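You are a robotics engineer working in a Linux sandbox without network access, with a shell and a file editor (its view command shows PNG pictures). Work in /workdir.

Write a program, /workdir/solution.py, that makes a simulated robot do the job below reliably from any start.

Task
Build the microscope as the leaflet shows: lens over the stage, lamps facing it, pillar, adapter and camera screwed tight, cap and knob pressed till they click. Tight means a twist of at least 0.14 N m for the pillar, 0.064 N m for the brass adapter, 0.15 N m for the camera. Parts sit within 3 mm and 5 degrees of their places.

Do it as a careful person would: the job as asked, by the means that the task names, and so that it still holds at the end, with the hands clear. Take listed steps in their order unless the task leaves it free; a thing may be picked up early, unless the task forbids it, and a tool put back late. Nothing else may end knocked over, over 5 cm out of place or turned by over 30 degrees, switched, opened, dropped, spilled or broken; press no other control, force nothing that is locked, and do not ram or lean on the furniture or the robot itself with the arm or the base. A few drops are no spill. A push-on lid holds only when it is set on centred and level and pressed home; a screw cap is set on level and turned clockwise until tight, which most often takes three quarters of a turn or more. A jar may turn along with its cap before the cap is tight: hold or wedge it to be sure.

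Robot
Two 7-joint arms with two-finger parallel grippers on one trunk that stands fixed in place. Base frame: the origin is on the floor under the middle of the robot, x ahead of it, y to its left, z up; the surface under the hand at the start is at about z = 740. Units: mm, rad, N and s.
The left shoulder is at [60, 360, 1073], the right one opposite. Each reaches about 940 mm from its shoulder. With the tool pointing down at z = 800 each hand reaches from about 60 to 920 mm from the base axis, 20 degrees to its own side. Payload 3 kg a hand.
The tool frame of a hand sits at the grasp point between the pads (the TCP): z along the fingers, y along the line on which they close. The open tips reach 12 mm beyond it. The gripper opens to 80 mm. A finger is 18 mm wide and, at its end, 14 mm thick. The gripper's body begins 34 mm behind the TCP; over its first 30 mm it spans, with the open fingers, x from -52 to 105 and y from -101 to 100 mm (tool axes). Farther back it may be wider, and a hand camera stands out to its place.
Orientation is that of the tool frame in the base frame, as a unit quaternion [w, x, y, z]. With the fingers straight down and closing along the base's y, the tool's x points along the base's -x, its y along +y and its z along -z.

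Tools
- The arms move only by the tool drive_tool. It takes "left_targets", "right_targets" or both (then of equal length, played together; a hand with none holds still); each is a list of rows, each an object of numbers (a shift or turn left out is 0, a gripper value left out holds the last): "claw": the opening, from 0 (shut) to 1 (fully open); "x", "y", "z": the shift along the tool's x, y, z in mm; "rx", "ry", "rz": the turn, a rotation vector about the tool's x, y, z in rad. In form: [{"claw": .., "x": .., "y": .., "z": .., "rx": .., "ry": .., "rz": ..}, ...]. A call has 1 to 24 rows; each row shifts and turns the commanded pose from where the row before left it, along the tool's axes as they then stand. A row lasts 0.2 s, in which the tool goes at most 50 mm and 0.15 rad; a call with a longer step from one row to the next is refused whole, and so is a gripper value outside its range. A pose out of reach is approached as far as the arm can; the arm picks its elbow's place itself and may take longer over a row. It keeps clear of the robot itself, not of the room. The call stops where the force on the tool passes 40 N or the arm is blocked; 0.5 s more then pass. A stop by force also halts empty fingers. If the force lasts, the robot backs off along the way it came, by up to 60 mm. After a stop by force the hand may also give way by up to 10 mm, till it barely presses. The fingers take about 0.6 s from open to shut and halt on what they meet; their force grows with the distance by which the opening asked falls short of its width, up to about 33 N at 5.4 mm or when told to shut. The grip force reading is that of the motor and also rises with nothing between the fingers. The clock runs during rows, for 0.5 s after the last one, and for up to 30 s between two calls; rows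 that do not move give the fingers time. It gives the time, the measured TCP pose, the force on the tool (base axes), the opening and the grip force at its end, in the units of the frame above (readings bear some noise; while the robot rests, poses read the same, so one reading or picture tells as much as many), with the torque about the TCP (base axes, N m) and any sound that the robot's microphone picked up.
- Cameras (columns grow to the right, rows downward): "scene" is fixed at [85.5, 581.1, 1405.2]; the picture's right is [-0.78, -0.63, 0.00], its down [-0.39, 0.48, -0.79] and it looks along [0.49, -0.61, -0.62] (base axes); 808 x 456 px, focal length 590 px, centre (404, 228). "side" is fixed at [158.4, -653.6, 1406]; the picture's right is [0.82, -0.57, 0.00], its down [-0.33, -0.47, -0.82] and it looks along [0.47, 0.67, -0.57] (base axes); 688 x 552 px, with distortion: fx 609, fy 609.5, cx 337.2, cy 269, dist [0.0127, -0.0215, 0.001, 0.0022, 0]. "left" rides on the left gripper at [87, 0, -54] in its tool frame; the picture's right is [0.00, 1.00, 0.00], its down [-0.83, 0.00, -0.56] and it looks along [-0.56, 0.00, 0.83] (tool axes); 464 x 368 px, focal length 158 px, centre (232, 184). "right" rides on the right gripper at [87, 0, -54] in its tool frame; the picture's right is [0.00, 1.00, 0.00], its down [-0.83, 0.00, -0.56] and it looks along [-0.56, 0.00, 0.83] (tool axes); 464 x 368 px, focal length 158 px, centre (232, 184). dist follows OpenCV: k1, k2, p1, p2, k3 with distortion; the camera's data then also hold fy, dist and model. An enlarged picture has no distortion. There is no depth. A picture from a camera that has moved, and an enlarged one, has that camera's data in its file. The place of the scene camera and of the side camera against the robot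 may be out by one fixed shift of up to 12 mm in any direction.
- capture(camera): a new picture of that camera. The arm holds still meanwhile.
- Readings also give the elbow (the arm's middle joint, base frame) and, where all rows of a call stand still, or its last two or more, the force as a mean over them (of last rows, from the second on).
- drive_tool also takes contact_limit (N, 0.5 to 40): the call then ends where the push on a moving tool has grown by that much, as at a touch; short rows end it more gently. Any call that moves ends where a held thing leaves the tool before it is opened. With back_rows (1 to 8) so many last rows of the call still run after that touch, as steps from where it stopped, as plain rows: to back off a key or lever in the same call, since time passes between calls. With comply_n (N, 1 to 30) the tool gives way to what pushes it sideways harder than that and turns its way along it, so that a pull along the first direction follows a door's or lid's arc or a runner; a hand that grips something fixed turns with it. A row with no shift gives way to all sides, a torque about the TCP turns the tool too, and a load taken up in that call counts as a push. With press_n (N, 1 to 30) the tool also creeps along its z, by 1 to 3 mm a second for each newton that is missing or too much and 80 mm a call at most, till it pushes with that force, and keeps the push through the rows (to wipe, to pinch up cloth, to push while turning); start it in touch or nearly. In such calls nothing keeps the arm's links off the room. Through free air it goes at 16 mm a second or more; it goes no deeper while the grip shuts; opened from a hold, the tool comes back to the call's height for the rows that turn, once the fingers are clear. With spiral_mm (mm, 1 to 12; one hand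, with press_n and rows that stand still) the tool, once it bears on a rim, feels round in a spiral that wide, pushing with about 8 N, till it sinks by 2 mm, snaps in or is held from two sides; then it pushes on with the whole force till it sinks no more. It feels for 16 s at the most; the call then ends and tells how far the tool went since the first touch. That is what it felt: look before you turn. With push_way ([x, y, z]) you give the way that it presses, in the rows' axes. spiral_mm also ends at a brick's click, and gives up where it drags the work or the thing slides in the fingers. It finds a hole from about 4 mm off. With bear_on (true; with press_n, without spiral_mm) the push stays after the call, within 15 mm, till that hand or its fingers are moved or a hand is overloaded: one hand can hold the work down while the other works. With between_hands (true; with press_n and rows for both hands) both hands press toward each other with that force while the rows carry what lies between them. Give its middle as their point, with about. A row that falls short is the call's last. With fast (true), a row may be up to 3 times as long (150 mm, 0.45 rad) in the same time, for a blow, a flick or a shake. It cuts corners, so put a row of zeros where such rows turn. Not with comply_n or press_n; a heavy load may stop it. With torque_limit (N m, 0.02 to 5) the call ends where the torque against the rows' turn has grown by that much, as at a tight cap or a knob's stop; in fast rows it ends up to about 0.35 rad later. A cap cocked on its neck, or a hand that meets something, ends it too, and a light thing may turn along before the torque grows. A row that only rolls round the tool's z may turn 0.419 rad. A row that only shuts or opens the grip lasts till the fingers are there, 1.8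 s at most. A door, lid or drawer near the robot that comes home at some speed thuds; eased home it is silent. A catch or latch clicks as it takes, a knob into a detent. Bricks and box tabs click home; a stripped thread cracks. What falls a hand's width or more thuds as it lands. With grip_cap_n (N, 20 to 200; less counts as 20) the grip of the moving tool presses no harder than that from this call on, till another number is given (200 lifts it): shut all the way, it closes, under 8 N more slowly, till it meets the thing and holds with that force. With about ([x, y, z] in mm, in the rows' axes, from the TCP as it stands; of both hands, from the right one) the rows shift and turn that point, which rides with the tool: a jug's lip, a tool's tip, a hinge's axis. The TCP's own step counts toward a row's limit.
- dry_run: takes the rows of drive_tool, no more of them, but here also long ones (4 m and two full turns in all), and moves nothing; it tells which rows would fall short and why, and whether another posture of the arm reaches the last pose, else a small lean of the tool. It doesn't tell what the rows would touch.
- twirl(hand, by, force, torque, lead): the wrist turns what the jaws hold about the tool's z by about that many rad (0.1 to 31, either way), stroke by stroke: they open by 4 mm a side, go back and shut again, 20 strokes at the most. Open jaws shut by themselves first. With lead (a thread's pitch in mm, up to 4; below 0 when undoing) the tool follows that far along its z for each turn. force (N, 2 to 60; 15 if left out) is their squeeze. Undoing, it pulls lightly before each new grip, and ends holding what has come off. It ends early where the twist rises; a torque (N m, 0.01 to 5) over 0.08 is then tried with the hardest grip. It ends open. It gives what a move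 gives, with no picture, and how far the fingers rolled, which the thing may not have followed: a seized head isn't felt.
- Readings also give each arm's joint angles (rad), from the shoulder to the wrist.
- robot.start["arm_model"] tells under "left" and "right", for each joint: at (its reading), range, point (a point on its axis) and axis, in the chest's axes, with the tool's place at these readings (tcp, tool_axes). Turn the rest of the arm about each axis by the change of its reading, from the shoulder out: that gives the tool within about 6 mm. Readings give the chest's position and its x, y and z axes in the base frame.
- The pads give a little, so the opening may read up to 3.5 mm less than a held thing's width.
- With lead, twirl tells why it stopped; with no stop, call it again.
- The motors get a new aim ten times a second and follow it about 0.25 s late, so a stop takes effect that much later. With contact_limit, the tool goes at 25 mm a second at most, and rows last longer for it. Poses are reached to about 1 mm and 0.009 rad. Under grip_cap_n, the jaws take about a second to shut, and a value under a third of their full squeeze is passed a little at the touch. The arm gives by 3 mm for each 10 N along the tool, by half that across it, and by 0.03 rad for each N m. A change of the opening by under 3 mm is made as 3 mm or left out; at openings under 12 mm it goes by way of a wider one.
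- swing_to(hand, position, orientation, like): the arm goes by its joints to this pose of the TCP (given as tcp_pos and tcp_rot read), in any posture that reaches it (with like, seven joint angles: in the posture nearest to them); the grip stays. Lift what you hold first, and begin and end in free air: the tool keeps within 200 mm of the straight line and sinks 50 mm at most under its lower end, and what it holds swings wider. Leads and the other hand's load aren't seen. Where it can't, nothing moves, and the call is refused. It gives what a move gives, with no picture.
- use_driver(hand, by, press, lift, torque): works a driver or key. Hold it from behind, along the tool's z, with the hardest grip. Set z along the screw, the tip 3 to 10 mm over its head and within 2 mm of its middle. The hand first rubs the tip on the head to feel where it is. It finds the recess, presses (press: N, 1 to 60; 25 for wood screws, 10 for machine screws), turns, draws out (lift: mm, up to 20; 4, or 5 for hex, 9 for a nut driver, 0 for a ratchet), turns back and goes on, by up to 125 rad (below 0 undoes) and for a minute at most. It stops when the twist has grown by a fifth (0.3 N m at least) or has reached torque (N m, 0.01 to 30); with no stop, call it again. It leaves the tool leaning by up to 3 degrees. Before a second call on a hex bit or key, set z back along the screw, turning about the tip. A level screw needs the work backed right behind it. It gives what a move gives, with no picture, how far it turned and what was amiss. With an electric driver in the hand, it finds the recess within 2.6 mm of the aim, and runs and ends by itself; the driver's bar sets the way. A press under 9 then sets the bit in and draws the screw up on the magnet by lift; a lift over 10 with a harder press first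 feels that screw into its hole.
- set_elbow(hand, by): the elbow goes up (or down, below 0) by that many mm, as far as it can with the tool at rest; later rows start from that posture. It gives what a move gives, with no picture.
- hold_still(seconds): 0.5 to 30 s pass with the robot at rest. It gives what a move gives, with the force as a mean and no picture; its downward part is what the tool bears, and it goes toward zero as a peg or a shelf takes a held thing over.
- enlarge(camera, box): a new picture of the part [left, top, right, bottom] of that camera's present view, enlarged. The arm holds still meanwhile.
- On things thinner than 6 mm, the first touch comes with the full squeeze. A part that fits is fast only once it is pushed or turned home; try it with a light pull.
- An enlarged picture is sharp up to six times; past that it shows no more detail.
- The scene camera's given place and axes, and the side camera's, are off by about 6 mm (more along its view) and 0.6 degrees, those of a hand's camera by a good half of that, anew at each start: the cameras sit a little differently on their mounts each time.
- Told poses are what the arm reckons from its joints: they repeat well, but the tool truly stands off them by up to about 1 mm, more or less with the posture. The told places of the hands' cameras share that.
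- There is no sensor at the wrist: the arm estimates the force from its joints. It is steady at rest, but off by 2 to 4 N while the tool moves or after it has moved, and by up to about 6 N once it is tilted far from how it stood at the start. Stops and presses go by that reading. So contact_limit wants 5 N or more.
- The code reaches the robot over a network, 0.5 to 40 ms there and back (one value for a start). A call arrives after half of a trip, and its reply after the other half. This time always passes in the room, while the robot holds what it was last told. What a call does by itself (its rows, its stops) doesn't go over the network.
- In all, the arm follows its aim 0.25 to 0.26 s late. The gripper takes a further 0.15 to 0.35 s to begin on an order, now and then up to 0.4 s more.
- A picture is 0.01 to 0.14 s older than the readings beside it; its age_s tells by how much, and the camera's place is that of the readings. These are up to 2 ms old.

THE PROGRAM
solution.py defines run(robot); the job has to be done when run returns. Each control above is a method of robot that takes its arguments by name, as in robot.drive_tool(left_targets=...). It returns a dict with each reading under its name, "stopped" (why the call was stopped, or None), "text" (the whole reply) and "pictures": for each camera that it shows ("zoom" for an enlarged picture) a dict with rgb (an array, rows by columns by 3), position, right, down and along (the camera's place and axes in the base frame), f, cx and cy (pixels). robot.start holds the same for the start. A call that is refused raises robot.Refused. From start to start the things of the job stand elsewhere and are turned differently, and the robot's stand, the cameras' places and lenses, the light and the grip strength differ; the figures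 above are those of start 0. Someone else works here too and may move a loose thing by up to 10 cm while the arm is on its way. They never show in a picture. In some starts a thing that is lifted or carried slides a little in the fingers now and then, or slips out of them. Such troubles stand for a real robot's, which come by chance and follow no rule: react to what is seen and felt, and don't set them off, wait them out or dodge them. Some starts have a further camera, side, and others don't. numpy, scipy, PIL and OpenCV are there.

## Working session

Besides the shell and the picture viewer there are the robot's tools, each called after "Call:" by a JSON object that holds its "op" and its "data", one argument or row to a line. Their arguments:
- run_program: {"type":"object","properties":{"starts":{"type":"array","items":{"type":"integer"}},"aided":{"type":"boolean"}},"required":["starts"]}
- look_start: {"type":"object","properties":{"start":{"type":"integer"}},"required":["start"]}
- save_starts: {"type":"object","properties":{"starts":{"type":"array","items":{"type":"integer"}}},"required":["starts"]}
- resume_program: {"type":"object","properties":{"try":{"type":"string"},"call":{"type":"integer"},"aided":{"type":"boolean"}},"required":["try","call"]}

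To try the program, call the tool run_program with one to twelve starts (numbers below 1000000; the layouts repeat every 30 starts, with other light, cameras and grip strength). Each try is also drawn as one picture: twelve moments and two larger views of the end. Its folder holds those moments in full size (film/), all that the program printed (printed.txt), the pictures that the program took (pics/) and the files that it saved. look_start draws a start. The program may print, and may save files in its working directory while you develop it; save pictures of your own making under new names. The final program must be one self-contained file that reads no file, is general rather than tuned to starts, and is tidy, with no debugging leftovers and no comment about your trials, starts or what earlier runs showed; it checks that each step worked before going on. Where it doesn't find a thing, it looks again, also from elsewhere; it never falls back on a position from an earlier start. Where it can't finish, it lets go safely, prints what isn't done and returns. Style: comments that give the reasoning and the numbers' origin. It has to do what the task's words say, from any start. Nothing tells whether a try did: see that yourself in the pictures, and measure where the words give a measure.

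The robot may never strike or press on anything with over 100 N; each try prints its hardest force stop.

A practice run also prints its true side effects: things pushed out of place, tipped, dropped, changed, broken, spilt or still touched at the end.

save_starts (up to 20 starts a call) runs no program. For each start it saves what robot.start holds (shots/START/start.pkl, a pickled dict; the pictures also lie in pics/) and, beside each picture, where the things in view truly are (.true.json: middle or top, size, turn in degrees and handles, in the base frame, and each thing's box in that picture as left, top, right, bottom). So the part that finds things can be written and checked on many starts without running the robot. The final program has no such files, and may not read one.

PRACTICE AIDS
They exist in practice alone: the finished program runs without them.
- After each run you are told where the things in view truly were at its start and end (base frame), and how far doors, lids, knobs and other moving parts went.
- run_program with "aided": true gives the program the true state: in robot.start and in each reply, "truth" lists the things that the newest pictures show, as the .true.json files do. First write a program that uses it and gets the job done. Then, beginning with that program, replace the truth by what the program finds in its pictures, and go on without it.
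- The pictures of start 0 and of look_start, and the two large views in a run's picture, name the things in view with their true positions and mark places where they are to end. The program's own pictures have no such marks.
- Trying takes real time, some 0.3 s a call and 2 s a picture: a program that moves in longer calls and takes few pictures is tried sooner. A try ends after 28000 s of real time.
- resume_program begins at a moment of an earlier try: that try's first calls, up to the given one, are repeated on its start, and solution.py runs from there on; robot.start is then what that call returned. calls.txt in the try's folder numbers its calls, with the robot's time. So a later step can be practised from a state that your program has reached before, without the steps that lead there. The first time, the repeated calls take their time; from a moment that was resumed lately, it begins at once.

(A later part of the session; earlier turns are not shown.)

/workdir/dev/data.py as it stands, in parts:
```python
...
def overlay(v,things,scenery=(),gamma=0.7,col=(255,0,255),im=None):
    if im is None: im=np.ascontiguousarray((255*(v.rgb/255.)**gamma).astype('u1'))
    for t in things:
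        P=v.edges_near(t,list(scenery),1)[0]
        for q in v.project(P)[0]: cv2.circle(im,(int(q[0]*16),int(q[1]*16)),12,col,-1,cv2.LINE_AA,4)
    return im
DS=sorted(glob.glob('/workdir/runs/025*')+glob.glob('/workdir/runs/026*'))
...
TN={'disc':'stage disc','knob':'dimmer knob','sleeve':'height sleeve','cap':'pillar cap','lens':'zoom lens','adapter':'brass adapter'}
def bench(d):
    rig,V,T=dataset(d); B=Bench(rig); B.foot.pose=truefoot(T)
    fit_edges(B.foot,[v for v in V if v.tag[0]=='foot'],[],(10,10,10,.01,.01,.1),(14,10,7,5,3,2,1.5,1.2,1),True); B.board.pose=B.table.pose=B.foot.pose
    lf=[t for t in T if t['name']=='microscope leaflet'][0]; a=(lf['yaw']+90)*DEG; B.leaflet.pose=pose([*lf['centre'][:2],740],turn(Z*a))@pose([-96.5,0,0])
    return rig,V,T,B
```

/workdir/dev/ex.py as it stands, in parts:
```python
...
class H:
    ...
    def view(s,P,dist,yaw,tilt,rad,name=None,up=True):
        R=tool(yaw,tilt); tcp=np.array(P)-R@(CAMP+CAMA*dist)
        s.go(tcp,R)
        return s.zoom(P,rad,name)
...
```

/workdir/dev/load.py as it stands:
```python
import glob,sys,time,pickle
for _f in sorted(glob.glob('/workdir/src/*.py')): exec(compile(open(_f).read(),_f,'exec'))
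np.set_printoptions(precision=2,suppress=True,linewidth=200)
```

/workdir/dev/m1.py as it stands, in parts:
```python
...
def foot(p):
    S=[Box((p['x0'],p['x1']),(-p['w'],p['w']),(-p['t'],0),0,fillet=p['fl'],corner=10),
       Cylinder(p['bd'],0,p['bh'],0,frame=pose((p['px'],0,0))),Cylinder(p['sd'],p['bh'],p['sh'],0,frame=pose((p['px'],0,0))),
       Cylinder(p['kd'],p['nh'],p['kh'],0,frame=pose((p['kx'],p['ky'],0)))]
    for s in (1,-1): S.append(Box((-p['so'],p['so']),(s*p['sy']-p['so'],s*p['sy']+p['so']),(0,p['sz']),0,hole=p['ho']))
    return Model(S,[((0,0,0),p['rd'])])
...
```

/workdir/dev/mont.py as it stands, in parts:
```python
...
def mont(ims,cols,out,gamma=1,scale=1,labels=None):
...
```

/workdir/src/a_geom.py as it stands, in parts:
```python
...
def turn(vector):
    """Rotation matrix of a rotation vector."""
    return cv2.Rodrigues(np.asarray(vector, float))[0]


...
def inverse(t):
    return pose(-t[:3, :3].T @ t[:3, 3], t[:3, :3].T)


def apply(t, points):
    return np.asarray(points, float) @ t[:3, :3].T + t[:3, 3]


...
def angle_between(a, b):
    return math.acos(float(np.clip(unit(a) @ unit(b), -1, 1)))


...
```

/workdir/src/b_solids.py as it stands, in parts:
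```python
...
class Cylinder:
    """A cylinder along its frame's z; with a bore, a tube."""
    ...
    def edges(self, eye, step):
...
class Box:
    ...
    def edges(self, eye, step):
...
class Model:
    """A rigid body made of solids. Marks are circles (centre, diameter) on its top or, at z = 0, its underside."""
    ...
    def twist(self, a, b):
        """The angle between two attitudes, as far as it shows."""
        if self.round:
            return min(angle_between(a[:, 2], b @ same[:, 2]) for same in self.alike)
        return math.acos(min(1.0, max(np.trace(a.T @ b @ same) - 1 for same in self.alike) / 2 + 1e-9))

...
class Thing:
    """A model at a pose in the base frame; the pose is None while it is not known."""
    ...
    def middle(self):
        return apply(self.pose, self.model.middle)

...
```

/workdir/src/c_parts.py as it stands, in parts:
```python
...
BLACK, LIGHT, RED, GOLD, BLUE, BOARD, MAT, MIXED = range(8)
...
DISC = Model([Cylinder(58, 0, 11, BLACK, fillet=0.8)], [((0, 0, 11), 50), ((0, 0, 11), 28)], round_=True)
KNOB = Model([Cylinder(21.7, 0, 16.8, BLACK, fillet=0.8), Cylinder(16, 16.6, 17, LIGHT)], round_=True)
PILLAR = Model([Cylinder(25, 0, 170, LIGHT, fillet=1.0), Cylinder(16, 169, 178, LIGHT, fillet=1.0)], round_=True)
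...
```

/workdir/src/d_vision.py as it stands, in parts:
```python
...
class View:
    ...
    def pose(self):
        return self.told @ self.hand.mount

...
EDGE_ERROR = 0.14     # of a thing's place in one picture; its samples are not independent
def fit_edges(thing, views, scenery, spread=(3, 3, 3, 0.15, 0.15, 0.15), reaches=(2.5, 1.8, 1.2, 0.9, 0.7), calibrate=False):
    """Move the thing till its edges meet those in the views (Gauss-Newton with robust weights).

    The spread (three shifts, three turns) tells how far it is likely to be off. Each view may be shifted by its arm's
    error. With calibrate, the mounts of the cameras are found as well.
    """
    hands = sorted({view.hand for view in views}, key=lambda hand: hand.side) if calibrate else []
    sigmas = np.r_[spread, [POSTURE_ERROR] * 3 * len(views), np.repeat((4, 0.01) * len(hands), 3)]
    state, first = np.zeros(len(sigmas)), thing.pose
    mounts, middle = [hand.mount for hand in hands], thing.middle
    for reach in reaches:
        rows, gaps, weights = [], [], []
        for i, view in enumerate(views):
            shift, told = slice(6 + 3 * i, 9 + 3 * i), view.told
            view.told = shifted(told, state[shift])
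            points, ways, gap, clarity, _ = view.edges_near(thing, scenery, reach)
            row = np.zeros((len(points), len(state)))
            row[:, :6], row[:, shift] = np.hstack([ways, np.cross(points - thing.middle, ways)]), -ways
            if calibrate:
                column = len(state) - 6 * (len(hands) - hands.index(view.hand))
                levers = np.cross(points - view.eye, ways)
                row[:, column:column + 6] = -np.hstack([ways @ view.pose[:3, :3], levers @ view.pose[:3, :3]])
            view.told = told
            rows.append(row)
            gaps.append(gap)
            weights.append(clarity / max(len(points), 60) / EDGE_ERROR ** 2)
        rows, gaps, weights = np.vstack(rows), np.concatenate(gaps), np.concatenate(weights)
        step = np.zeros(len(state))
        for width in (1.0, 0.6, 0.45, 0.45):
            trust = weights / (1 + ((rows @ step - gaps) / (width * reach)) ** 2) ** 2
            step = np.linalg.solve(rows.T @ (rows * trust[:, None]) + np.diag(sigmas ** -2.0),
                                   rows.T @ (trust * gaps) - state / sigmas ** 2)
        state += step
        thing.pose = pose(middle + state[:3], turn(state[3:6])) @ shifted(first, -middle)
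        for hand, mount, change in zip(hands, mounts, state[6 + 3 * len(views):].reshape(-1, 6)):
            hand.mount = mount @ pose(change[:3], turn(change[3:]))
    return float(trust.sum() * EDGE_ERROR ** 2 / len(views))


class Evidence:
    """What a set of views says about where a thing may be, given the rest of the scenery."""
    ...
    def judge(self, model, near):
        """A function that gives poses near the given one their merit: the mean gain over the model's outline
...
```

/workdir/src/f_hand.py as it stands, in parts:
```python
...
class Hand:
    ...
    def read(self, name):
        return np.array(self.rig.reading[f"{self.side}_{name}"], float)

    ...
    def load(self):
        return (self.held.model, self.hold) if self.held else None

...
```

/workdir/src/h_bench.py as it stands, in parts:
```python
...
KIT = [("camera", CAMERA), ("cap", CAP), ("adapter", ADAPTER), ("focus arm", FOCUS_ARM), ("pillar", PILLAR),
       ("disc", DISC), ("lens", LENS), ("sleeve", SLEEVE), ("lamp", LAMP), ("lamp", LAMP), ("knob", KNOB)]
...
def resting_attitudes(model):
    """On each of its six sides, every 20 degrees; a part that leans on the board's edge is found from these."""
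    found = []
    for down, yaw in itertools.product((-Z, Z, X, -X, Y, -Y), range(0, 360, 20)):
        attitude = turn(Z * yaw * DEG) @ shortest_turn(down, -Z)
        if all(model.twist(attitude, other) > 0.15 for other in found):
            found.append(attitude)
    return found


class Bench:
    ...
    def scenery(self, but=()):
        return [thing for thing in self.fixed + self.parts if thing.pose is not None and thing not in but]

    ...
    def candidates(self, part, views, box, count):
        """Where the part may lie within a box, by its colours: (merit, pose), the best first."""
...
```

```bash
cd /workdir && python3 - <<'E'
import re
def sub(f,a,b):
    s=open(f).read(); assert s.count(a)==1,(f,a,s.count(a)); open(f,'w').write(s.replace(a,b))
sub('src/d_vision.py','''    error. With calibrate, the mounts of the cameras are found as well.
    """''','''    error. With calibrate, the mounts of the cameras are found as well. Gives the share of the edges that were met,
    and their number in a view.
    """''')
sub('src/d_vision.py','''            weights.append(clarity / max(len(points), 60) / EDGE_ERROR ** 2)
        rows, gaps, weights = np.vstack(rows), np.concatenate(gaps), np.concatenate(weights)
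''','''            clarities.append(clarity)
        weights = np.concatenate([clarity / max(len(clarity), 60) for clarity in clarities]) / EDGE_ERROR ** 2
        rows, gaps = np.vstack(rows), np.concatenate(gaps)
''')
sub('src/d_vision.py',"rows, gaps, weights = [], [], []","rows, gaps, clarities = [], [], []")
sub('src/d_vision.py','''    return float(trust.sum() * EDGE_ERROR ** 2 / len(views))
''','''    met = np.concatenate(clarities) * np.exp(-((rows @ step - gaps) / (0.8 * reaches[-1])) ** 2)
    return float(met.sum() / max(len(met), 20)), len(met) / len(views)
''')
sub('src/c_parts.py','''KNOB = Model([Cylinder(21.7, 0, 16.8, BLACK, fillet=0.8), Cylinder(16, 16.6, 17, LIGHT)], round_=True)''','''KNOB = Model([Cylinder(21.7, 0, 16.8, BLACK, fillet=0.8), Cylinder(16, 16.6, 17, LIGHT)], [((0, 0, 0), 6.5)], round_=True)''')
E
cat >> src/h_bench.py <<'E'

    def pinpoint(self, part, views, reach=25.0):
        """Find the part near where it is believed to be, and fit it by its edges. Gives the share of them that met.

        Colours alone don't tell which way up a part is, so the best guesses are tried both ways."""
        model, others = part.model, self.scenery(but=[part])
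        box = part.middle[:2] + reach * np.array([[-1, -1], [1, 1]])
        evidence, guesses = Evidence(views, others), []
        for _, at in self.candidates(part, views, box, 6)[:3]:
            over = pose(model.middle, turn(X * math.pi)) @ pose(-model.middle)
            for guess in (at, at @ over):
                if all(model.twist(guess[:3, :3], g[:3, :3]) > 0.25 or
                       np.linalg.norm(apply(guess, model.middle) - apply(g, model.middle)) > 4 for g in guesses):
                    guesses.append(guess)
        fits = []
        for part.pose in guesses:
            share, count = fit_edges(part, views, others, (4, 4, 4, 0.2, 0.2, 0.2), (3.5, 2.5, 1.8, 1.2, 0.9, 0.7))
            merit = evidence.judge(model, part.pose)(part.pose[None])[0]
            fits.append((share, count, merit, part.pose))
        return fits
E
cat > /tmp/t2.py <<'E'
exec(open('dev/data.py').read())
import os
for d in DS[int(sys.argv[1])::2]:
    rig,V,T,B=bench(d); F=B.foot.pose; out=[]
    groups={}
    for v in V:
        if len(v.tag)==2: groups.setdefault((v.tag[0],tuple(v.tag[1])),[]).append(v)
    free=list(B.parts)
    for (n,c),vs in groups.items():
        p=[p for p in free if TN.get(p.name,p.name)==n][0]; free.remove(p); p.vs=vs; p.t=min((t for t in T if t['name']==n),key=lambda t:np.linalg.norm(np.array(c)-t['centre']))
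    for rnd in range(2):
      for p in B.parts:
        if not hasattr(p,'vs'): continue
        p.pose=pose(np.array(p.t['centre'])+rig.random.normal(size=3)*4-p.model.middle); t0=time.time()
        fits=B.pinpoint(p,p.vs); fits.sort(key=lambda f:-(f[0]+f[2])); p.pose=fits[0][3]
        if rnd: out.append((p.name,p.t,fits,time.time()-t0))
    pickle.dump(out,open('/tmp/pin_%s.pkl'%d[-2:],'wb'))
E
(OMP_NUM_THREADS=1 python3 /tmp/t2.py 0 & OMP_NUM_THREADS=1 python3 /tmp/t2.py 1; wait) 2>&1 | tail; cat > /tmp/t3.py <<'E'
exec(open('dev/load.py').read())
M=dict(KIT); rows={}
for f in sorted(glob.glob('/tmp/pin_*.pkl')):
    for n,t,fits,dt in pickle.load(open(f,'rb')):
        o='%s %-5s t%3d %.1fs '%(f[-6:-4],n[:5],t['tilt'],dt)
        for s,c,m,at in fits[:3]:
            o+='| s%.2f n%3d m%.2f e%4.1f t%3.0f '%(s,c,m,np.linalg.norm(apply(at,M[n].middle)-t['centre']),np.degrees(angle_between(at[:3,2],Z)))
        rows.setdefault(n,[]).append(o)
for n in sys.argv[1:] or rows: print('\n'.join(rows[n]))
E
python3 /tmp/t3.py
```

```text
31 camer t  0 0.5s | s0.45 n228 m0.50 e 2.0 t 91 | s0.39 n222 m0.50 e 2.6 t 95 | s0.36 n218 m0.44 e 1.8 t 89 
34 camer t  0 0.4s | s0.44 n212 m0.33 e 5.4 t 76 | s0.38 n219 m0.32 e 8.2 t 90 | s0.30 n229 m0.03 e 6.2 t 90 
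37 camer t  0 0.5s | s0.70 n197 m0.48 e 1.1 t  2 | s0.49 n202 m0.33 e 1.8 t 98 | s0.37 n232 m0.33 e 2.6 t 97 
38 camer t  0 0.5s | s0.73 n196 m0.40 e 0.6 t  1 | s0.42 n226 m0.30 e 3.9 t 93 | s0.32 n203 m0.25 e 4.2 t 92 
39 camer t  0 0.5s | s0.82 n188 m0.51 e 0.8 t  3 | s0.41 n214 m0.44 e 5.7 t 78 | s0.28 n233 m0.42 e 4.6 t 85 
44 camer t  0 0.5s | s0.45 n212 m0.34 e 6.4 t 77 | s0.48 n221 m0.27 e 2.6 t 90 | s0.41 n219 m0.29 e 3.7 t 94 
46 camer t  0 0.5s | s0.66 n195 m0.50 e 1.0 t  1 | s0.39 n212 m0.41 e 5.4 t 79 | s0.40 n214 m0.36 e 2.4 t 96 
52 camer t 17 0.6s | s0.56 n216 m0.23 e11.4 t102 | s0.41 n214 m0.29 e 8.9 t 79 | s0.37 n209 m0.22 e 7.2 t 65 
54 camer t 90 0.4s | s0.66 n225 m0.24 e 0.8 t 88 | s0.49 n233 m0.15 e 8.7 t 85 | s0.38 n218 m-0.08 e 2.1 t 85 
56 camer t 27 0.4s | s0.67 n188 m0.33 e 2.2 t 28 | s0.52 n221 m0.24 e 6.9 t 70 | s0.36 n245 m0.05 e 7.5 t150 
57 camer t  0 0.5s | s0.73 n196 m0.64 e 0.3 t  0 | s0.47 n211 m0.49 e 2.8 t 97 | s0.41 n220 m0.51 e 2.9 t 96 
59 camer t  0 0.6s | s0.49 n218 m0.55 e 8.2 t 89 | s0.39 n215 m0.60 e 6.8 t 82 | s0.37 n217 m0.54 e 5.5 t 85 
31 cap   t  0 0.4s | s0.98 n 71 m0.94 e 1.4 t  2 | s0.66 n105 m0.94 e 1.4 t178 | s0.68 n 71 m0.86 e 1.1 t 47 
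34 cap   t  0 0.4s | s0.69 n 69 m0.94 e 1.9 t 55 | s0.66 n 79 m0.96 e 1.7 t 47 | s0.66 n 77 m0.96 e 1.4 t 46 
37 cap   t  0 0.4s | s0.98 n 73 m0.97 e 1.1 t  1 | s0.67 n106 m0.97 e 1.1 t179 | s0.66 n 73 m0.95 e 0.6 t 45 
38 cap   t  0 0.4s | s0.74 n 78 m0.95 e 2.1 t 50 | s0.71 n 75 m0.88 e 1.7 t 23 | s0.53 n112 m0.95 e 2.1 t129 
39 cap   t 21 0.4s | s0.76 n 77 m0.97 e 1.0 t 31 | s0.64 n 81 m0.95 e 0.8 t 64 | s0.45 n115 m0.95 e 0.8 t116 
44 cap   t 30 0.4s | s0.98 n 78 m0.90 e 1.4 t 29 | s0.68 n112 m0.90 e 1.4 t151 | s0.64 n 73 m0.81 e 2.1 t 29 
46 cap   t  0 0.3s | s0.51 n 72 m0.78 e 2.0 t 75 | s0.40 n 75 m0.75 e 2.8 t100 
52 cap   t  0 0.4s | s0.98 n 81 m0.96 e 0.6 t  1 | s0.70 n115 m0.96 e 0.5 t179 | s0.72 n 67 m0.94 e 0.3 t 51 
54 cap   t  0 0.4s | s0.99 n 81 m0.96 e 0.6 t  0 | s0.70 n115 m0.97 e 0.6 t180 | s0.73 n 64 m0.92 e 0.7 t 57 
56 cap   t  0 0.4s | s0.97 n 81 m0.96 e 0.7 t  0 | s0.68 n115 m0.96 e 0.7 t180 | s0.72 n 67 m0.92 e 0.9 t 58 
57 cap   t  0 0.4s | s0.99 n 81 m0.98 e 0.9 t  1 | s0.74 n 72 m0.95 e 0.8 t 55 | s0.70 n115 m0.98 e 0.9 t179 
59 cap   t 28 0.4s | s0.98 n 78 m0.81 e 0.9 t 28 | s0.68 n112 m0.81 e 0.9 t152 | s0.67 n 80 m0.80 e 1.6 t 55 
31 adapt t  0 0.5s | s0.83 n218 m0.69 e 0.9 t  0 | s0.83 n218 m0.69 e 1.0 t  1 | s0.76 n165 m0.70 e 6.2 t179 
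34 adapt t  0 0.5s | s0.85 n221 m0.60 e 1.4 t  0 | s0.85 n221 m0.59 e 1.5 t  0 | s0.81 n165 m0.60 e 6.9 t179 
37 adapt t 17 0.4s | s0.85 n215 m0.59 e 1.0 t 18 | s0.39 n169 m0.46 e 2.6 t158 | s0.23 n172 m0.51 e 4.1 t 87 
38 adapt t180 0.4s | s0.88 n165 m0.48 e 0.8 t180 | s0.50 n225 m0.41 e 1.6 t  2 | s0.32 n203 m0.39 e 1.7 t 84 
39 adapt t  0 0.4s | s0.81 n189 m0.71 e 0.4 t  0 | s0.38 n188 m0.57 e 1.6 t 91 | s0.47 n165 m0.48 e 0.5 t179 
44 adapt t  0 0.5s | s0.86 n218 m0.66 e 1.4 t  0 | s0.77 n165 m0.67 e 4.6 t179 | s0.49 n200 m0.57 e 3.3 t  1 
46 adapt t 90 0.4s | s0.86 n198 m0.67 e 0.6 t 91 | s0.51 n193 m0.63 e 2.4 t 76 | s0.50 n196 m0.59 e 4.2 t103 
52 adapt t 16 0.5s | s0.80 n215 m0.72 e 0.4 t 17 | s0.73 n167 m0.69 e 5.7 t163 | s0.62 n209 m0.65 e 2.1 t 16 
54 adapt t  0 0.4s | s0.84 n218 m0.65 e 0.4 t  0 | s0.42 n188 m0.53 e 2.1 t 91 | s0.50 n165 m0.36 e 0.6 t179 
56 adapt t 15 0.4s | s0.84 n211 m0.72 e 1.2 t 16 | s0.42 n180 m0.68 e 2.0 t157 | s0.29 n209 m0.61 e 3.2 t 86 
57 adapt t 90 0.4s | s0.84 n210 m0.69 e 1.1 t 89 | s0.58 n192 m0.67 e 1.3 t 94 | s0.29 n220 m0.59 e 3.5 t 15 
59 adapt t  0 0.5s | s0.79 n193 m0.68 e 1.1 t  0 | s0.48 n165 m0.44 e 1.6 t178 | s0.29 n162 m0.56 e 1.8 t 90 
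31 focus t  0 0.7s | s0.70 n358 m0.76 e 2.6 t  0 | s0.36 n357 m0.75 e 7.1 t170 | s0.34 n305 m0.65 e 4.3 t  7 
34 focus t  0 0.7s | s0.66 n362 m0.72 e 0.6 t  0 | s0.30 n360 m0.71 e 8.5 t172 | s0.29 n288 m0.57 e 7.7 t  8 
37 focus t  0 0.6s | s0.15 n277 m0.22 e44.0 t115 | s0.22 n184 m0.13 e71.1 t113 | s0.24 n174 m0.10 e72.1 t 66 
38 focus t  0 0.7s | s0.77 n355 m0.71 e 0.9 t  0 | s0.38 n358 m0.68 e 7.6 t171 | s0.37 n289 m0.57 e 6.4 t  8 
39 focus t  0 0.6s | s0.39 n356 m-0.12 e 0.8 t  1 | s0.13 n307 m-0.10 e44.6 t112 | s0.17 n225 m-0.21 e70.6 t 93 
44 focus t  0 0.7s | s0.76 n360 m0.73 e 1.5 t  0 | s0.34 n374 m0.67 e 6.5 t172 | s0.33 n313 m0.59 e 5.3 t  7 
46 focus t  0 0.7s | s0.74 n347 m0.76 e 0.7 t  0 | s0.36 n342 m0.78 e 8.1 t169 | s0.34 n297 m0.65 e 6.2 t  6 
52 focus t  0 0.7s | s0.73 n322 m0.63 e 1.3 t  0 | s0.35 n351 m0.60 e 6.8 t170 | s0.41 n350 m0.42 e 2.4 t180 
54 focus t  0 0.6s | s0.73 n350 m0.75 e 1.3 t  0 | s0.36 n355 m0.71 e 7.5 t171 | s0.36 n291 m0.56 e 6.2 t  8 
56 focus t  0 0.6s | s0.73 n345 m0.76 e 1.6 t  0 | s0.30 n348 m0.74 e 6.1 t165 | s0.44 n351 m0.54 e 1.7 t178 
57 focus t  0 0.6s | s0.77 n349 m0.72 e 1.0 t  0 | s0.34 n350 m0.70 e 7.6 t172 | s0.34 n285 m0.52 e 6.6 t  8 
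59 focus t  0 0.7s | s0.73 n348 m0.77 e 0.6 t  0 | s0.35 n352 m0.78 e 7.5 t172 | s0.45 n358 m0.54 e 0.7 t179 
31 pilla t  0 0.4s | s0.79 n126 m0.00 e 1.6 t  0 | s0.73 n115 m0.03 e 2.8 t180 | s0.07 n108 m-0.25 e71.5 t 94 
34 pilla t  0 0.4s | s0.76 n126 m0.09 e 1.6 t  0 | s0.72 n115 m0.10 e 1.6 t180 | s0.24 n126 m0.04 e96.4 t 92 
37 pilla t  0 0.4s | s0.83 n126 m0.11 e 1.3 t  0 | s0.73 n115 m0.12 e 1.2 t180 | s0.10 n 85 m-0.13 e78.3 t 88 
38 pilla t  0 0.4s | s0.44 n115 m0.06 e 3.9 t177 | s0.24 n126 m0.07 e 4.7 t  5 | s0.09 n 98 m-0.15 e82.7 t 98 
39 pilla t  0 0.4s | s0.87 n125 m0.27 e 0.8 t  0 | s0.81 n115 m0.28 e 1.2 t180 | s0.12 n105 m0.07 e85.1 t 89 
44 pilla t  0 0.5s | s0.41 n123 m0.07 e 2.7 t  2 | s0.33 n115 m0.11 e 6.3 t173 | s0.33 n125 m0.09 e 5.5 t  5 
46 pilla t  0 0.4s | s0.84 n125 m0.04 e 0.1 t  0 | s0.77 n115 m0.06 e 3.0 t180 | s0.10 n105 m-0.24 e69.2 t 90 
52 pilla t  0 0.4s | s0.85 n125 m0.06 e 0.7 t  0 | s0.79 n115 m0.08 e 2.5 t180 | s0.08 n 82 m-0.26 e87.0 t100 
54 pilla t  0 0.4s | s0.33 n115 m0.04 e 2.3 t172 | s0.28 n126 m0.02 e 2.2 t  8 | s0.06 n109 m-0.24 e73.0 t 73 
56 pilla t  0 0.4s | s0.81 n126 m0.03 e 1.6 t  0 | s0.72 n115 m0.04 e 2.2 t180 | s0.06 n114 m-0.31 e82.6 t101 
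57 pilla t  0 0.4s | s0.87 n125 m0.27 e 0.2 t  0 | s0.80 n115 m0.25 e 0.5 t180 | s0.11 n106 m-0.19 e81.0 t100 
59 pilla t  0 0.4s | s0.86 n120 m0.04 e 1.0 t  0 | s0.78 n115 m0.03 e 3.1 t180 | s0.10 n105 m-0.24 e70.0 t 92 
31 disc  t  0 0.4s | s0.93 n299 m1.16 e 1.7 t  0 | s0.92 n135 m1.16 e 1.5 t180 | s0.40 n135 m0.70 e18.1 t128 
34 disc  t  0 0.4s | s0.89 n299 m0.75 e 1.9 t  0 | s0.83 n135 m0.76 e 1.8 t179 | s0.32 n116 m0.13 e29.2 t 99 
37 disc  t  0 0.4s | s0.92 n299 m1.05 e 1.4 t  0 | s0.93 n135 m1.03 e 1.3 t179 | s0.29 n299 m0.48 e20.7 t 61 
38 disc  t  0 0.4s | s0.93 n135 m1.15 e 0.9 t179 | s0.92 n299 m1.14 e 1.2 t  0 | s0.47 n135 m0.64 e18.5 t128 
39 disc  t  0 0.4s | s0.94 n299 m1.05 e 1.4 t  0 | s0.92 n135 m1.05 e 1.3 t179 | s0.36 n135 m0.36 e21.8 t119 
44 disc  t  0 0.4s | s0.93 n135 m1.04 e 2.0 t180 | s0.92 n299 m1.04 e 2.3 t  0 | s0.27 n135 m0.32 e21.7 t117 
46 disc  t  0 0.4s | s0.93 n299 m1.06 e 0.9 t  0 | s0.92 n135 m1.06 e 0.9 t179 | s0.32 n135 m0.36 e19.1 t117 
52 disc  t  0 0.4s | s0.95 n299 m1.15 e 1.1 t  0 | s0.93 n135 m1.15 e 0.9 t180 | s0.44 n135 m0.71 e15.2 t135 
54 disc  t  0 0.4s | s0.93 n299 m1.01 e 1.4 t  0 | s0.89 n135 m1.02 e 1.3 t179 | s0.35 n135 m0.42 e17.3 t123 
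56 disc  t  0 0.4s | s0.92 n299 m1.06 e 2.0 t  0 | s0.92 n135 m1.04 e 1.9 t179 | s0.27 n125 m0.27 e20.6 t119 
57 disc  t  0 0.4s | s0.93 n135 m1.06 e 0.9 t180 | s0.93 n299 m1.06 e 1.0 t  1 | s0.35 n132 m0.26 e22.1 t117 
59 disc  t  0 0.4s | s0.92 n299 m1.07 e 1.0 t  0 | s0.91 n135 m1.07 e 0.7 t180 | s0.39 n135 m0.32 e23.3 t116 
31 lens  t 65 0.5s | s0.28 n260 m0.33 e 9.5 t 79 | s0.18 n265 m0.28 e11.8 t 77 | s0.16 n265 m0.29 e11.6 t 79 
34 lens  t 85 0.4s | s0.80 n264 m0.49 e 1.3 t 85 | s0.42 n262 m0.27 e11.9 t 84 | s0.33 n292 m0.33 e14.6 t 93 
37 lens  t 94 0.5s | s0.76 n264 m0.37 e 1.4 t 94 | s0.76 n264 m0.36 e 1.1 t 95 | s0.21 n308 m0.12 e 2.6 t 90 
38 lens  t 85 0.3s | s0.61 n302 m0.38 e 1.6 t 83 | s0.27 n295 m0.19 e 3.0 t 94 
39 lens  t  0 0.4s | s0.77 n331 m0.34 e 0.3 t  0 | s0.36 n254 m0.07 e 2.2 t176 | s0.20 n265 m0.08 e19.8 t 81 
44 lens  t  0 0.5s | s0.80 n334 m0.29 e 1.8 t  0 | s0.30 n253 m-0.00 e 2.4 t169 | s0.12 n270 m0.07 e28.5 t 95 
46 lens  t  0 0.4s | s0.78 n333 m0.35 e 1.1 t  0 | s0.29 n252 m0.10 e 1.4 t169 | s0.14 n265 m0.09 e23.7 t 82 
52 lens  t 85 0.5s | s0.73 n300 m0.30 e 1.0 t 85 | s0.48 n296 m0.28 e 2.2 t 78 | s0.32 n299 m0.17 e 3.2 t102 
54 lens  t  0 0.4s | s0.79 n334 m0.49 e 0.3 t  0 | s0.33 n255 m0.18 e 1.2 t178 | s0.18 n260 m0.19 e14.7 t 69 
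56 lens  t  0 0.4s | s0.74 n333 m0.22 e 1.5 t  0 | s0.31 n253 m-0.07 e 2.2 t175 | s0.17 n262 m0.02 e23.6 t 69 
57 lens  t  0 0.4s | s0.80 n333 m0.25 e 0.5 t  0 | s0.34 n252 m-0.04 e 1.6 t169 | s0.19 n265 m0.04 e20.8 t 92 
59 lens  t 62 0.5s | s0.35 n285 m0.17 e 5.1 t 78 | s0.26 n305 m0.16 e 3.7 t 68 | s0.22 n323 m0.09 e18.3 t 39 
31 sleev t  0 0.4s | s0.68 n238 m0.13 e 1.8 t  1 | s0.19 n221 m0.04 e19.6 t105 | s0.16 n189 m0.02 e24.9 t 87 
34 sleev t  0 0.4s | s0.61 n236 m0.39 e 2.0 t  1 | s0.14 n239 m0.21 e12.9 t 73 | s0.15 n228 m0.09 e16.5 t110 
37 sleev t 90 0.3s | s0.68 n244 m0.74 e 1.1 t 90 
38 sleev t  0 0.4s | s0.80 n245 m0.53 e 0.6 t  0 | s0.27 n192 m0.14 e16.9 t 66 | s0.24 n245 m0.11 e 7.8 t 62 
39 sleev t 90 0.3s | s0.80 n198 m0.80 e 1.6 t 90 
44 sleev t 90 0.3s | s0.77 n244 m0.79 e 1.2 t 90 
46 sleev t  0 0.4s | s0.72 n244 m0.50 e 1.0 t  0 | s0.23 n198 m0.15 e21.8 t107 | s0.10 n246 m0.06 e18.4 t 79 
52 sleev t 90 0.3s | s0.76 n199 m0.74 e 1.6 t 90 | s0.11 n189 m0.48 e20.0 t101 
54 sleev t  0 0.3s | s0.76 n237 m0.44 e 0.9 t  0 | s0.16 n232 m0.10 e22.2 t103 
56 sleev t 90 0.3s | s0.74 n245 m0.81 e 1.9 t 89 | s0.10 n222 m0.44 e23.3 t 95 
57 sleev t  0 0.3s | s0.78 n244 m0.26 e 0.3 t  0 | s0.19 n235 m0.06 e20.4 t108 
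59 sleev t  0 0.4s | s0.71 n217 m0.18 e 0.9 t  1 | s0.18 n221 m0.04 e18.4 t 92 | s0.15 n211 m0.06 e24.0 t 87 
31 lamp  t 99 0.5s | s0.72 n186 m0.63 e 1.4 t 99 | s0.61 n172 m0.49 e15.6 t 98 | s0.43 n162 m0.48 e 4.5 t 81 
31 lamp  t 90 0.5s | s0.81 n165 m0.81 e 1.2 t 90 | s0.63 n185 m0.60 e10.2 t 90 | s0.68 n171 m0.54 e15.2 t 90 
34 lamp  t 90 0.5s | s0.80 n180 m0.82 e 1.3 t 90 | s0.57 n162 m0.56 e14.6 t 89 | s0.44 n188 m0.62 e 9.1 t 89 
34 lamp  t 90 0.6s | s0.76 n171 m0.77 e 1.6 t 90 | s0.70 n159 m0.55 e15.5 t 90 | s0.63 n183 m0.53 e10.3 t 90 
37 lamp  t 90 0.5s | s0.70 n177 m0.78 e 1.0 t 91 | s0.48 n182 m0.52 e13.5 t 91 | s0.34 n185 m0.63 e 8.6 t 88 
37 lamp  t 90 0.5s | s0.76 n171 m0.76 e 0.7 t 90 | s0.65 n159 m0.47 e16.0 t 90 | s0.59 n172 m0.51 e10.6 t 90 
38 lamp  t 90 0.5s | s0.77 n199 m0.72 e 1.8 t 90 | s0.64 n167 m0.61 e 9.0 t 89 | s0.59 n205 m0.47 e12.9 t 90 
38 lamp  t 90 0.5s | s0.85 n173 m0.85 e 1.1 t 90 | s0.73 n196 m0.63 e11.1 t 90 | s0.67 n182 m0.50 e14.7 t 89 
39 lamp  t 90 0.5s | s0.76 n184 m0.62 e 0.7 t 89 | s0.43 n194 m0.44 e 6.5 t 95 | s0.28 n185 m0.26 e26.5 t174 
39 lamp  t  0 0.4s | s0.77 n129 m0.46 e 0.3 t  0 | s0.65 n115 m0.24 e15.8 t  0 | s0.34 n181 m0.08 e 4.3 t176 
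44 lamp  t 90 0.5s | s0.79 n159 m0.83 e 1.3 t 90 | s0.47 n184 m0.57 e11.7 t 88 | s0.49 n156 m0.50 e13.5 t 89 
44 lamp  t 90 0.5s | s0.76 n150 m0.79 e 1.8 t 90 | s0.61 n173 m0.57 e10.9 t 89 | s0.67 n169 m0.44 e14.8 t 90 
46 lamp  t 90 0.5s | s0.76 n196 m0.58 e 0.5 t 90 | s0.64 n181 m0.36 e15.8 t 90 | s0.55 n194 m0.35 e11.4 t 89 
46 lamp  t  0 0.5s | s0.79 n141 m0.40 e 0.7 t  0 | s0.38 n200 m0.17 e 3.7 t178 | s0.24 n164 m0.31 e 8.8 t164 
52 lamp  t  0 0.4s | s0.77 n132 m0.44 e 0.8 t  0 | s0.34 n198 m0.18 e 4.2 t177 | s0.30 n197 m0.19 e 5.9 t147 
52 lamp  t 90 0.5s | s0.69 n176 m0.80 e 0.7 t 90 | s0.59 n174 m0.55 e15.5 t 90 | s0.51 n195 m0.52 e11.4 t 89 
54 lamp  t 90 0.5s | s0.79 n166 m0.66 e 0.4 t 90 | s0.69 n177 m0.46 e15.7 t 90 | s0.61 n189 m0.43 e11.2 t 89 
54 lamp  t 90 0.5s | s0.81 n169 m0.76 e 0.7 t 90 | s0.54 n177 m0.71 e 1.4 t 88 | s0.67 n163 m0.51 e15.9 t 90 
56 lamp  t105 0.5s | s0.73 n172 m0.79 e 1.6 t105 | s0.55 n204 m0.53 e12.0 t102 | s0.49 n154 m0.47 e15.0 t108 
56 lamp  t 90 0.5s | s0.72 n170 m0.74 e 0.8 t 90 | s0.64 n158 m0.53 e15.7 t 90 | s0.57 n182 m0.50 e11.6 t 90 
57 lamp  t  0 0.4s | s0.80 n134 m0.46 e 0.8 t  0 | s0.36 n187 m0.26 e 3.2 t177 | s0.24 n179 m0.27 e10.6 t159 
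57 lamp  t 72 0.5s | s0.68 n186 m0.63 e 1.7 t 73 | s0.57 n195 m0.40 e10.2 t 72 | s0.42 n166 m0.41 e13.2 t 71 
59 lamp  t 90 0.5s | s0.72 n171 m0.71 e 1.2 t 89 | s0.59 n191 m0.53 e 9.8 t 90 | s0.57 n172 m0.36 e14.8 t 89 
59 lamp  t  0 0.4s | s0.79 n133 m0.52 e 0.2 t  0 | s0.26 n186 m0.34 e 8.8 t176 | s0.28 n157 m0.27 e 8.1 t  5 
31 knob  t  0 0.5s | s0.60 n 81 m0.59 e 2.5 t107 | s0.48 n120 m0.63 e 3.7 t 76 | s0.41 n120 m0.69 e 2.8 t 70 
34 knob  t  0 0.3s | s0.48 n 93 m0.61 e 1.9 t 91 | s0.45 n 92 m0.58 e 2.0 t 85 
37 knob  t 30 0.4s | s0.92 n117 m0.87 e 1.5 t 31 | s0.71 n 81 m0.59 e 1.6 t150 | s0.45 n120 m0.57 e 2.8 t 57 
38 knob  t  0 0.4s | s0.59 n 81 m0.58 e 1.7 t112 | s0.50 n120 m0.65 e 2.4 t 68 | s0.49 n120 m0.66 e 3.0 t 65 
39 knob  t  0 0.4s | s0.87 n120 m0.92 e 1.4 t  1 | s0.69 n 81 m0.68 e 1.0 t177 | s0.59 n 79 m0.60 e 2.0 t108 
44 knob  t  0 0.4s | s0.61 n 81 m0.61 e 2.3 t107 | s0.61 n 81 m0.59 e 2.5 t105 | s0.51 n121 m0.65 e 3.2 t 73 
46 knob  t 90 0.3s | s0.84 n101 m0.55 e 1.7 t 91 | s0.71 n101 m0.61 e 2.0 t 89 | s0.54 n 81 m0.58 e 2.1 t 95 
52 knob  t  0 0.4s | s0.90 n120 m0.94 e 1.4 t  2 | s0.71 n 81 m0.67 e 1.2 t178 | s0.60 n 81 m0.59 e 1.3 t106 
54 knob  t 90 0.3s | s0.54 n 98 m0.49 e 1.8 t 92 | s0.52 n100 m0.48 e 1.3 t 90 | s0.47 n 93 m0.50 e 3.3 t 69 
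56 knob  t 90 0.4s | s0.80 n100 m0.57 e 1.2 t 91 | s0.65 n100 m0.63 e 1.4 t 89 | s0.55 n121 m0.61 e 2.1 t 84 
57 knob  t  0 0.4s | s0.54 n120 m0.67 e 2.6 t 73 | s0.60 n 81 m0.60 e 1.7 t108 | s0.61 n 81 m0.59 e 1.7 t106 
59 knob  t  0 0.4s | s0.92 n120 m0.95 e 1.5 t  1 | s0.75 n 81 m0.67 e 1.2 t179 | s0.63 n 81 m0.60 e 1.5 t108 
```

```bash
cd /workdir && python3 - <<'E'
s=open('src/h_bench.py').read()
i=s.index('    def pinpoint')
s=s[:i]+'''    def pinpoint(self, part, views, reach=25.0):
        """Find the part near where it is believed to be and fit it by its edges. Gives the share of them that met.

        Colours hardly tell which way up a stubby part is, so every attitude that they allow is tried."""
        model, others = part.model, self.scenery(but=[part])
        evidence = Evidence(views, others)
        found = self.candidates(part, views, part.middle[:2] + reach * np.array([[-1, -1], [1, 1]]), 6)
        about = pose(-model.middle)
        guesses = [at @ inverse(about) @ pose(rotation=flip) @ about
                   for _, at in found[:3] for flip in (np.eye(3), turn(X * math.pi))]
        tumbled = np.array([pose(apply(found[0][1], model.middle), a) @ about for a in resting_attitudes(model)])
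        merits = evidence.judge(model, found[0][1])(tumbled)
        guesses += [at for at, merit in zip(tumbled, merits) if merit > found[0][0] - 0.3 or at[2, 2] > 0.99 > 0 < model.round]
        for reaches, keep in (((4, 2.5, 1.5), 5), ((1.8, 1.2, 0.9, 0.7), 1)):
            fits = []
            for part.pose in guesses:
                share, count = fit_edges(part, views, others, (4, 4, 4, 0.25, 0.25, 0.25), reaches)
                fits.append((share, count, evidence.judge(model, part.pose)(part.pose[None])[0], part.pose))
            usual = np.median([count for _, count, _, _ in fits]) + 1
            # An edge that is met speaks for a pose as much as one that is missed speaks against it.
            fits.sort(key=lambda f: (0.5 - f[0]) * f[1] / usual - 0.5 * f[2] - 0.04 * f[3][2, 2])
            guesses = [at for _, _, _, at in fits[:keep]]
        part.pose = guesses[0]
        return fits
'''
s=s.replace('''    """On each of its six sides, every 20 degrees; a part that leans on the board's edge is found from these."""
    found = []
    for down, yaw in itertools.product((-Z, Z, X, -X, Y, -Y), range(0, 360, 20)):''','''    """On each of its six sides or leaning, as over the board's edge; every 20 degrees."""
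    found, leaning = [], [X - 2 * Z, 2 * X - Z] if model.round or len(model.alike) > 1 else []
    for down, yaw in itertools.product([-Z, Z, X, -X, Y, -Y] + leaning, range(0, 360, 20)):''')
open('src/h_bench.py','w').write(s)
E
sed -i 's/fits=B.pinpoint(p,p.vs); fits.sort(key=lambda f:-(f\[0\]+f\[2\])); p.pose=fits\[0\]\[3\]/fits=B.pinpoint(p,p.vs)/' /tmp/t2.py
cat > /tmp/t3.py <<'E'
exec(open('dev/load.py').read())
M=dict(KIT); rows={}; st={}
for f in sorted(glob.glob('/tmp/pin_*.pkl')):
    for n,t,fits,dt in pickle.load(open(f,'rb')):
        o='%s %-5s t%3d %.1fs '%(f[-6:-4],n[:5],t['tilt'],dt)
        for s,c,m,at in fits[:2]:
            o+='| s%.2f n%3d m%.2f e%4.1f t%3.0f '%(s,c,m,np.linalg.norm(apply(at,M[n].middle)-t['centre']),np.degrees(angle_between(at[:3,2],Z)))
        s,c,m,at=fits[0]; tl=np.degrees(angle_between(at[:3,2],Z)); te=abs(tl-t['tilt']); te=min(te,abs(180-tl-t['tilt'])) if n=='sleeve' else te
        if te>4 or np.linalg.norm(apply(at,M[n].middle)-t['centre'])>3: print(o)
        else: st.setdefault(n,[]).append((s,m,dt))
for n,v in st.items(): v=np.array(v); print(n,len(v),'share',v[:,0].min().round(2),np.median(v[:,0]).round(2),'merit',v[:,1].min().round(2),'t',v[:,2].mean().round(1))
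E
(OMP_NUM_THREADS=1 python3 /tmp/t2.py 0 & OMP_NUM_THREADS=1 python3 /tmp/t2.py 1; wait) 2>&1 | tail; python3 /tmp/t3.py
```

```text
31 camer t  0 1.2s | s0.46 n235 m0.50 e 1.6 t 93 | s0.46 n235 m0.49 e 1.7 t 94 
31 lens  t 65 3.1s | s0.39 n249 m0.32 e 7.8 t 64 | s0.29 n257 m0.31 e 9.9 t 67 
34 camer t  0 2.2s | s0.45 n212 m0.33 e 5.4 t 76 | s0.44 n223 m0.35 e 5.1 t 79 
37 focus t  0 2.8s | s0.27 n174 m0.10 e68.2 t107 | s0.18 n137 m0.05 e70.7 t 68 
38 pilla t  0 1.6s | s0.39 n125 m0.00 e 4.3 t  1 | s0.45 n115 m0.00 e 2.5 t178 
44 pilla t  0 1.3s | s0.39 n120 m0.08 e 5.3 t  4 | s0.33 n115 m0.10 e 6.5 t173 
46 knob  t 90 1.0s | s0.47 n118 m0.65 e 3.2 t 20 | s0.54 n 81 m0.58 e 2.2 t 94 
52 camer t 17 2.1s | s0.57 n195 m0.25 e12.1 t101 | s0.41 n214 m0.29 e 8.5 t 78 
59 camer t  0 1.4s | s0.49 n218 m0.55 e 8.2 t 89 | s0.49 n218 m0.55 e 8.2 t 88 
cap 12 share 0.97 0.98 merit 0.81 t 1.0
adapter 12 share 0.79 0.84 merit 0.48 t 1.5
focus arm 11 share 0.39 0.73 merit -0.12 t 1.2
pillar 10 share 0.76 0.83 merit -0.01 t 1.6
disc 12 share 0.89 0.93 merit 0.75 t 0.8
sleeve 12 share 0.61 0.75 merit 0.14 t 0.9
lamp 24 share 0.67 0.76 merit 0.4 t 0.7
knob 11 share 0.54 0.89 merit 0.48 t 1.2
lens 11 share 0.61 0.77 merit 0.22 t 1.5
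camera 8 share 0.67 0.72 merit 0.21 t 1.5
```

```bash
cd /workdir && cat > /tmp/t4.py <<'E'
exec(open('dev/data.py').read())
ims=[];labs=[]
for a in sys.argv[1:]:
    s,n=a.split(':'); d=[d for d in DS if d.endswith(s)][0]; rig,V,T,B=bench(d)
    n=[k for k,_ in KIT if k.startswith(n)][0]
    fits=[f for nn,t,f,dt in pickle.load(open('/tmp/pin_%s.pkl'%s,'rb')) if nn==n][0]
    p=Thing(n,dict(KIT)[n],fits[0][3])
    for v in V:
        if v.tag[0]==TN.get(n,n): ims.append(overlay(v,[p])); labs.append(a)
mont(ims,4,'pics/a.png',1,0.8,labs)
E
OMP_NUM_THREADS=1 python3 /tmp/t4.py 31:cam 52:cam 31:lens 38:pil 46:kno 59:cam
```

```text
(no output)
```

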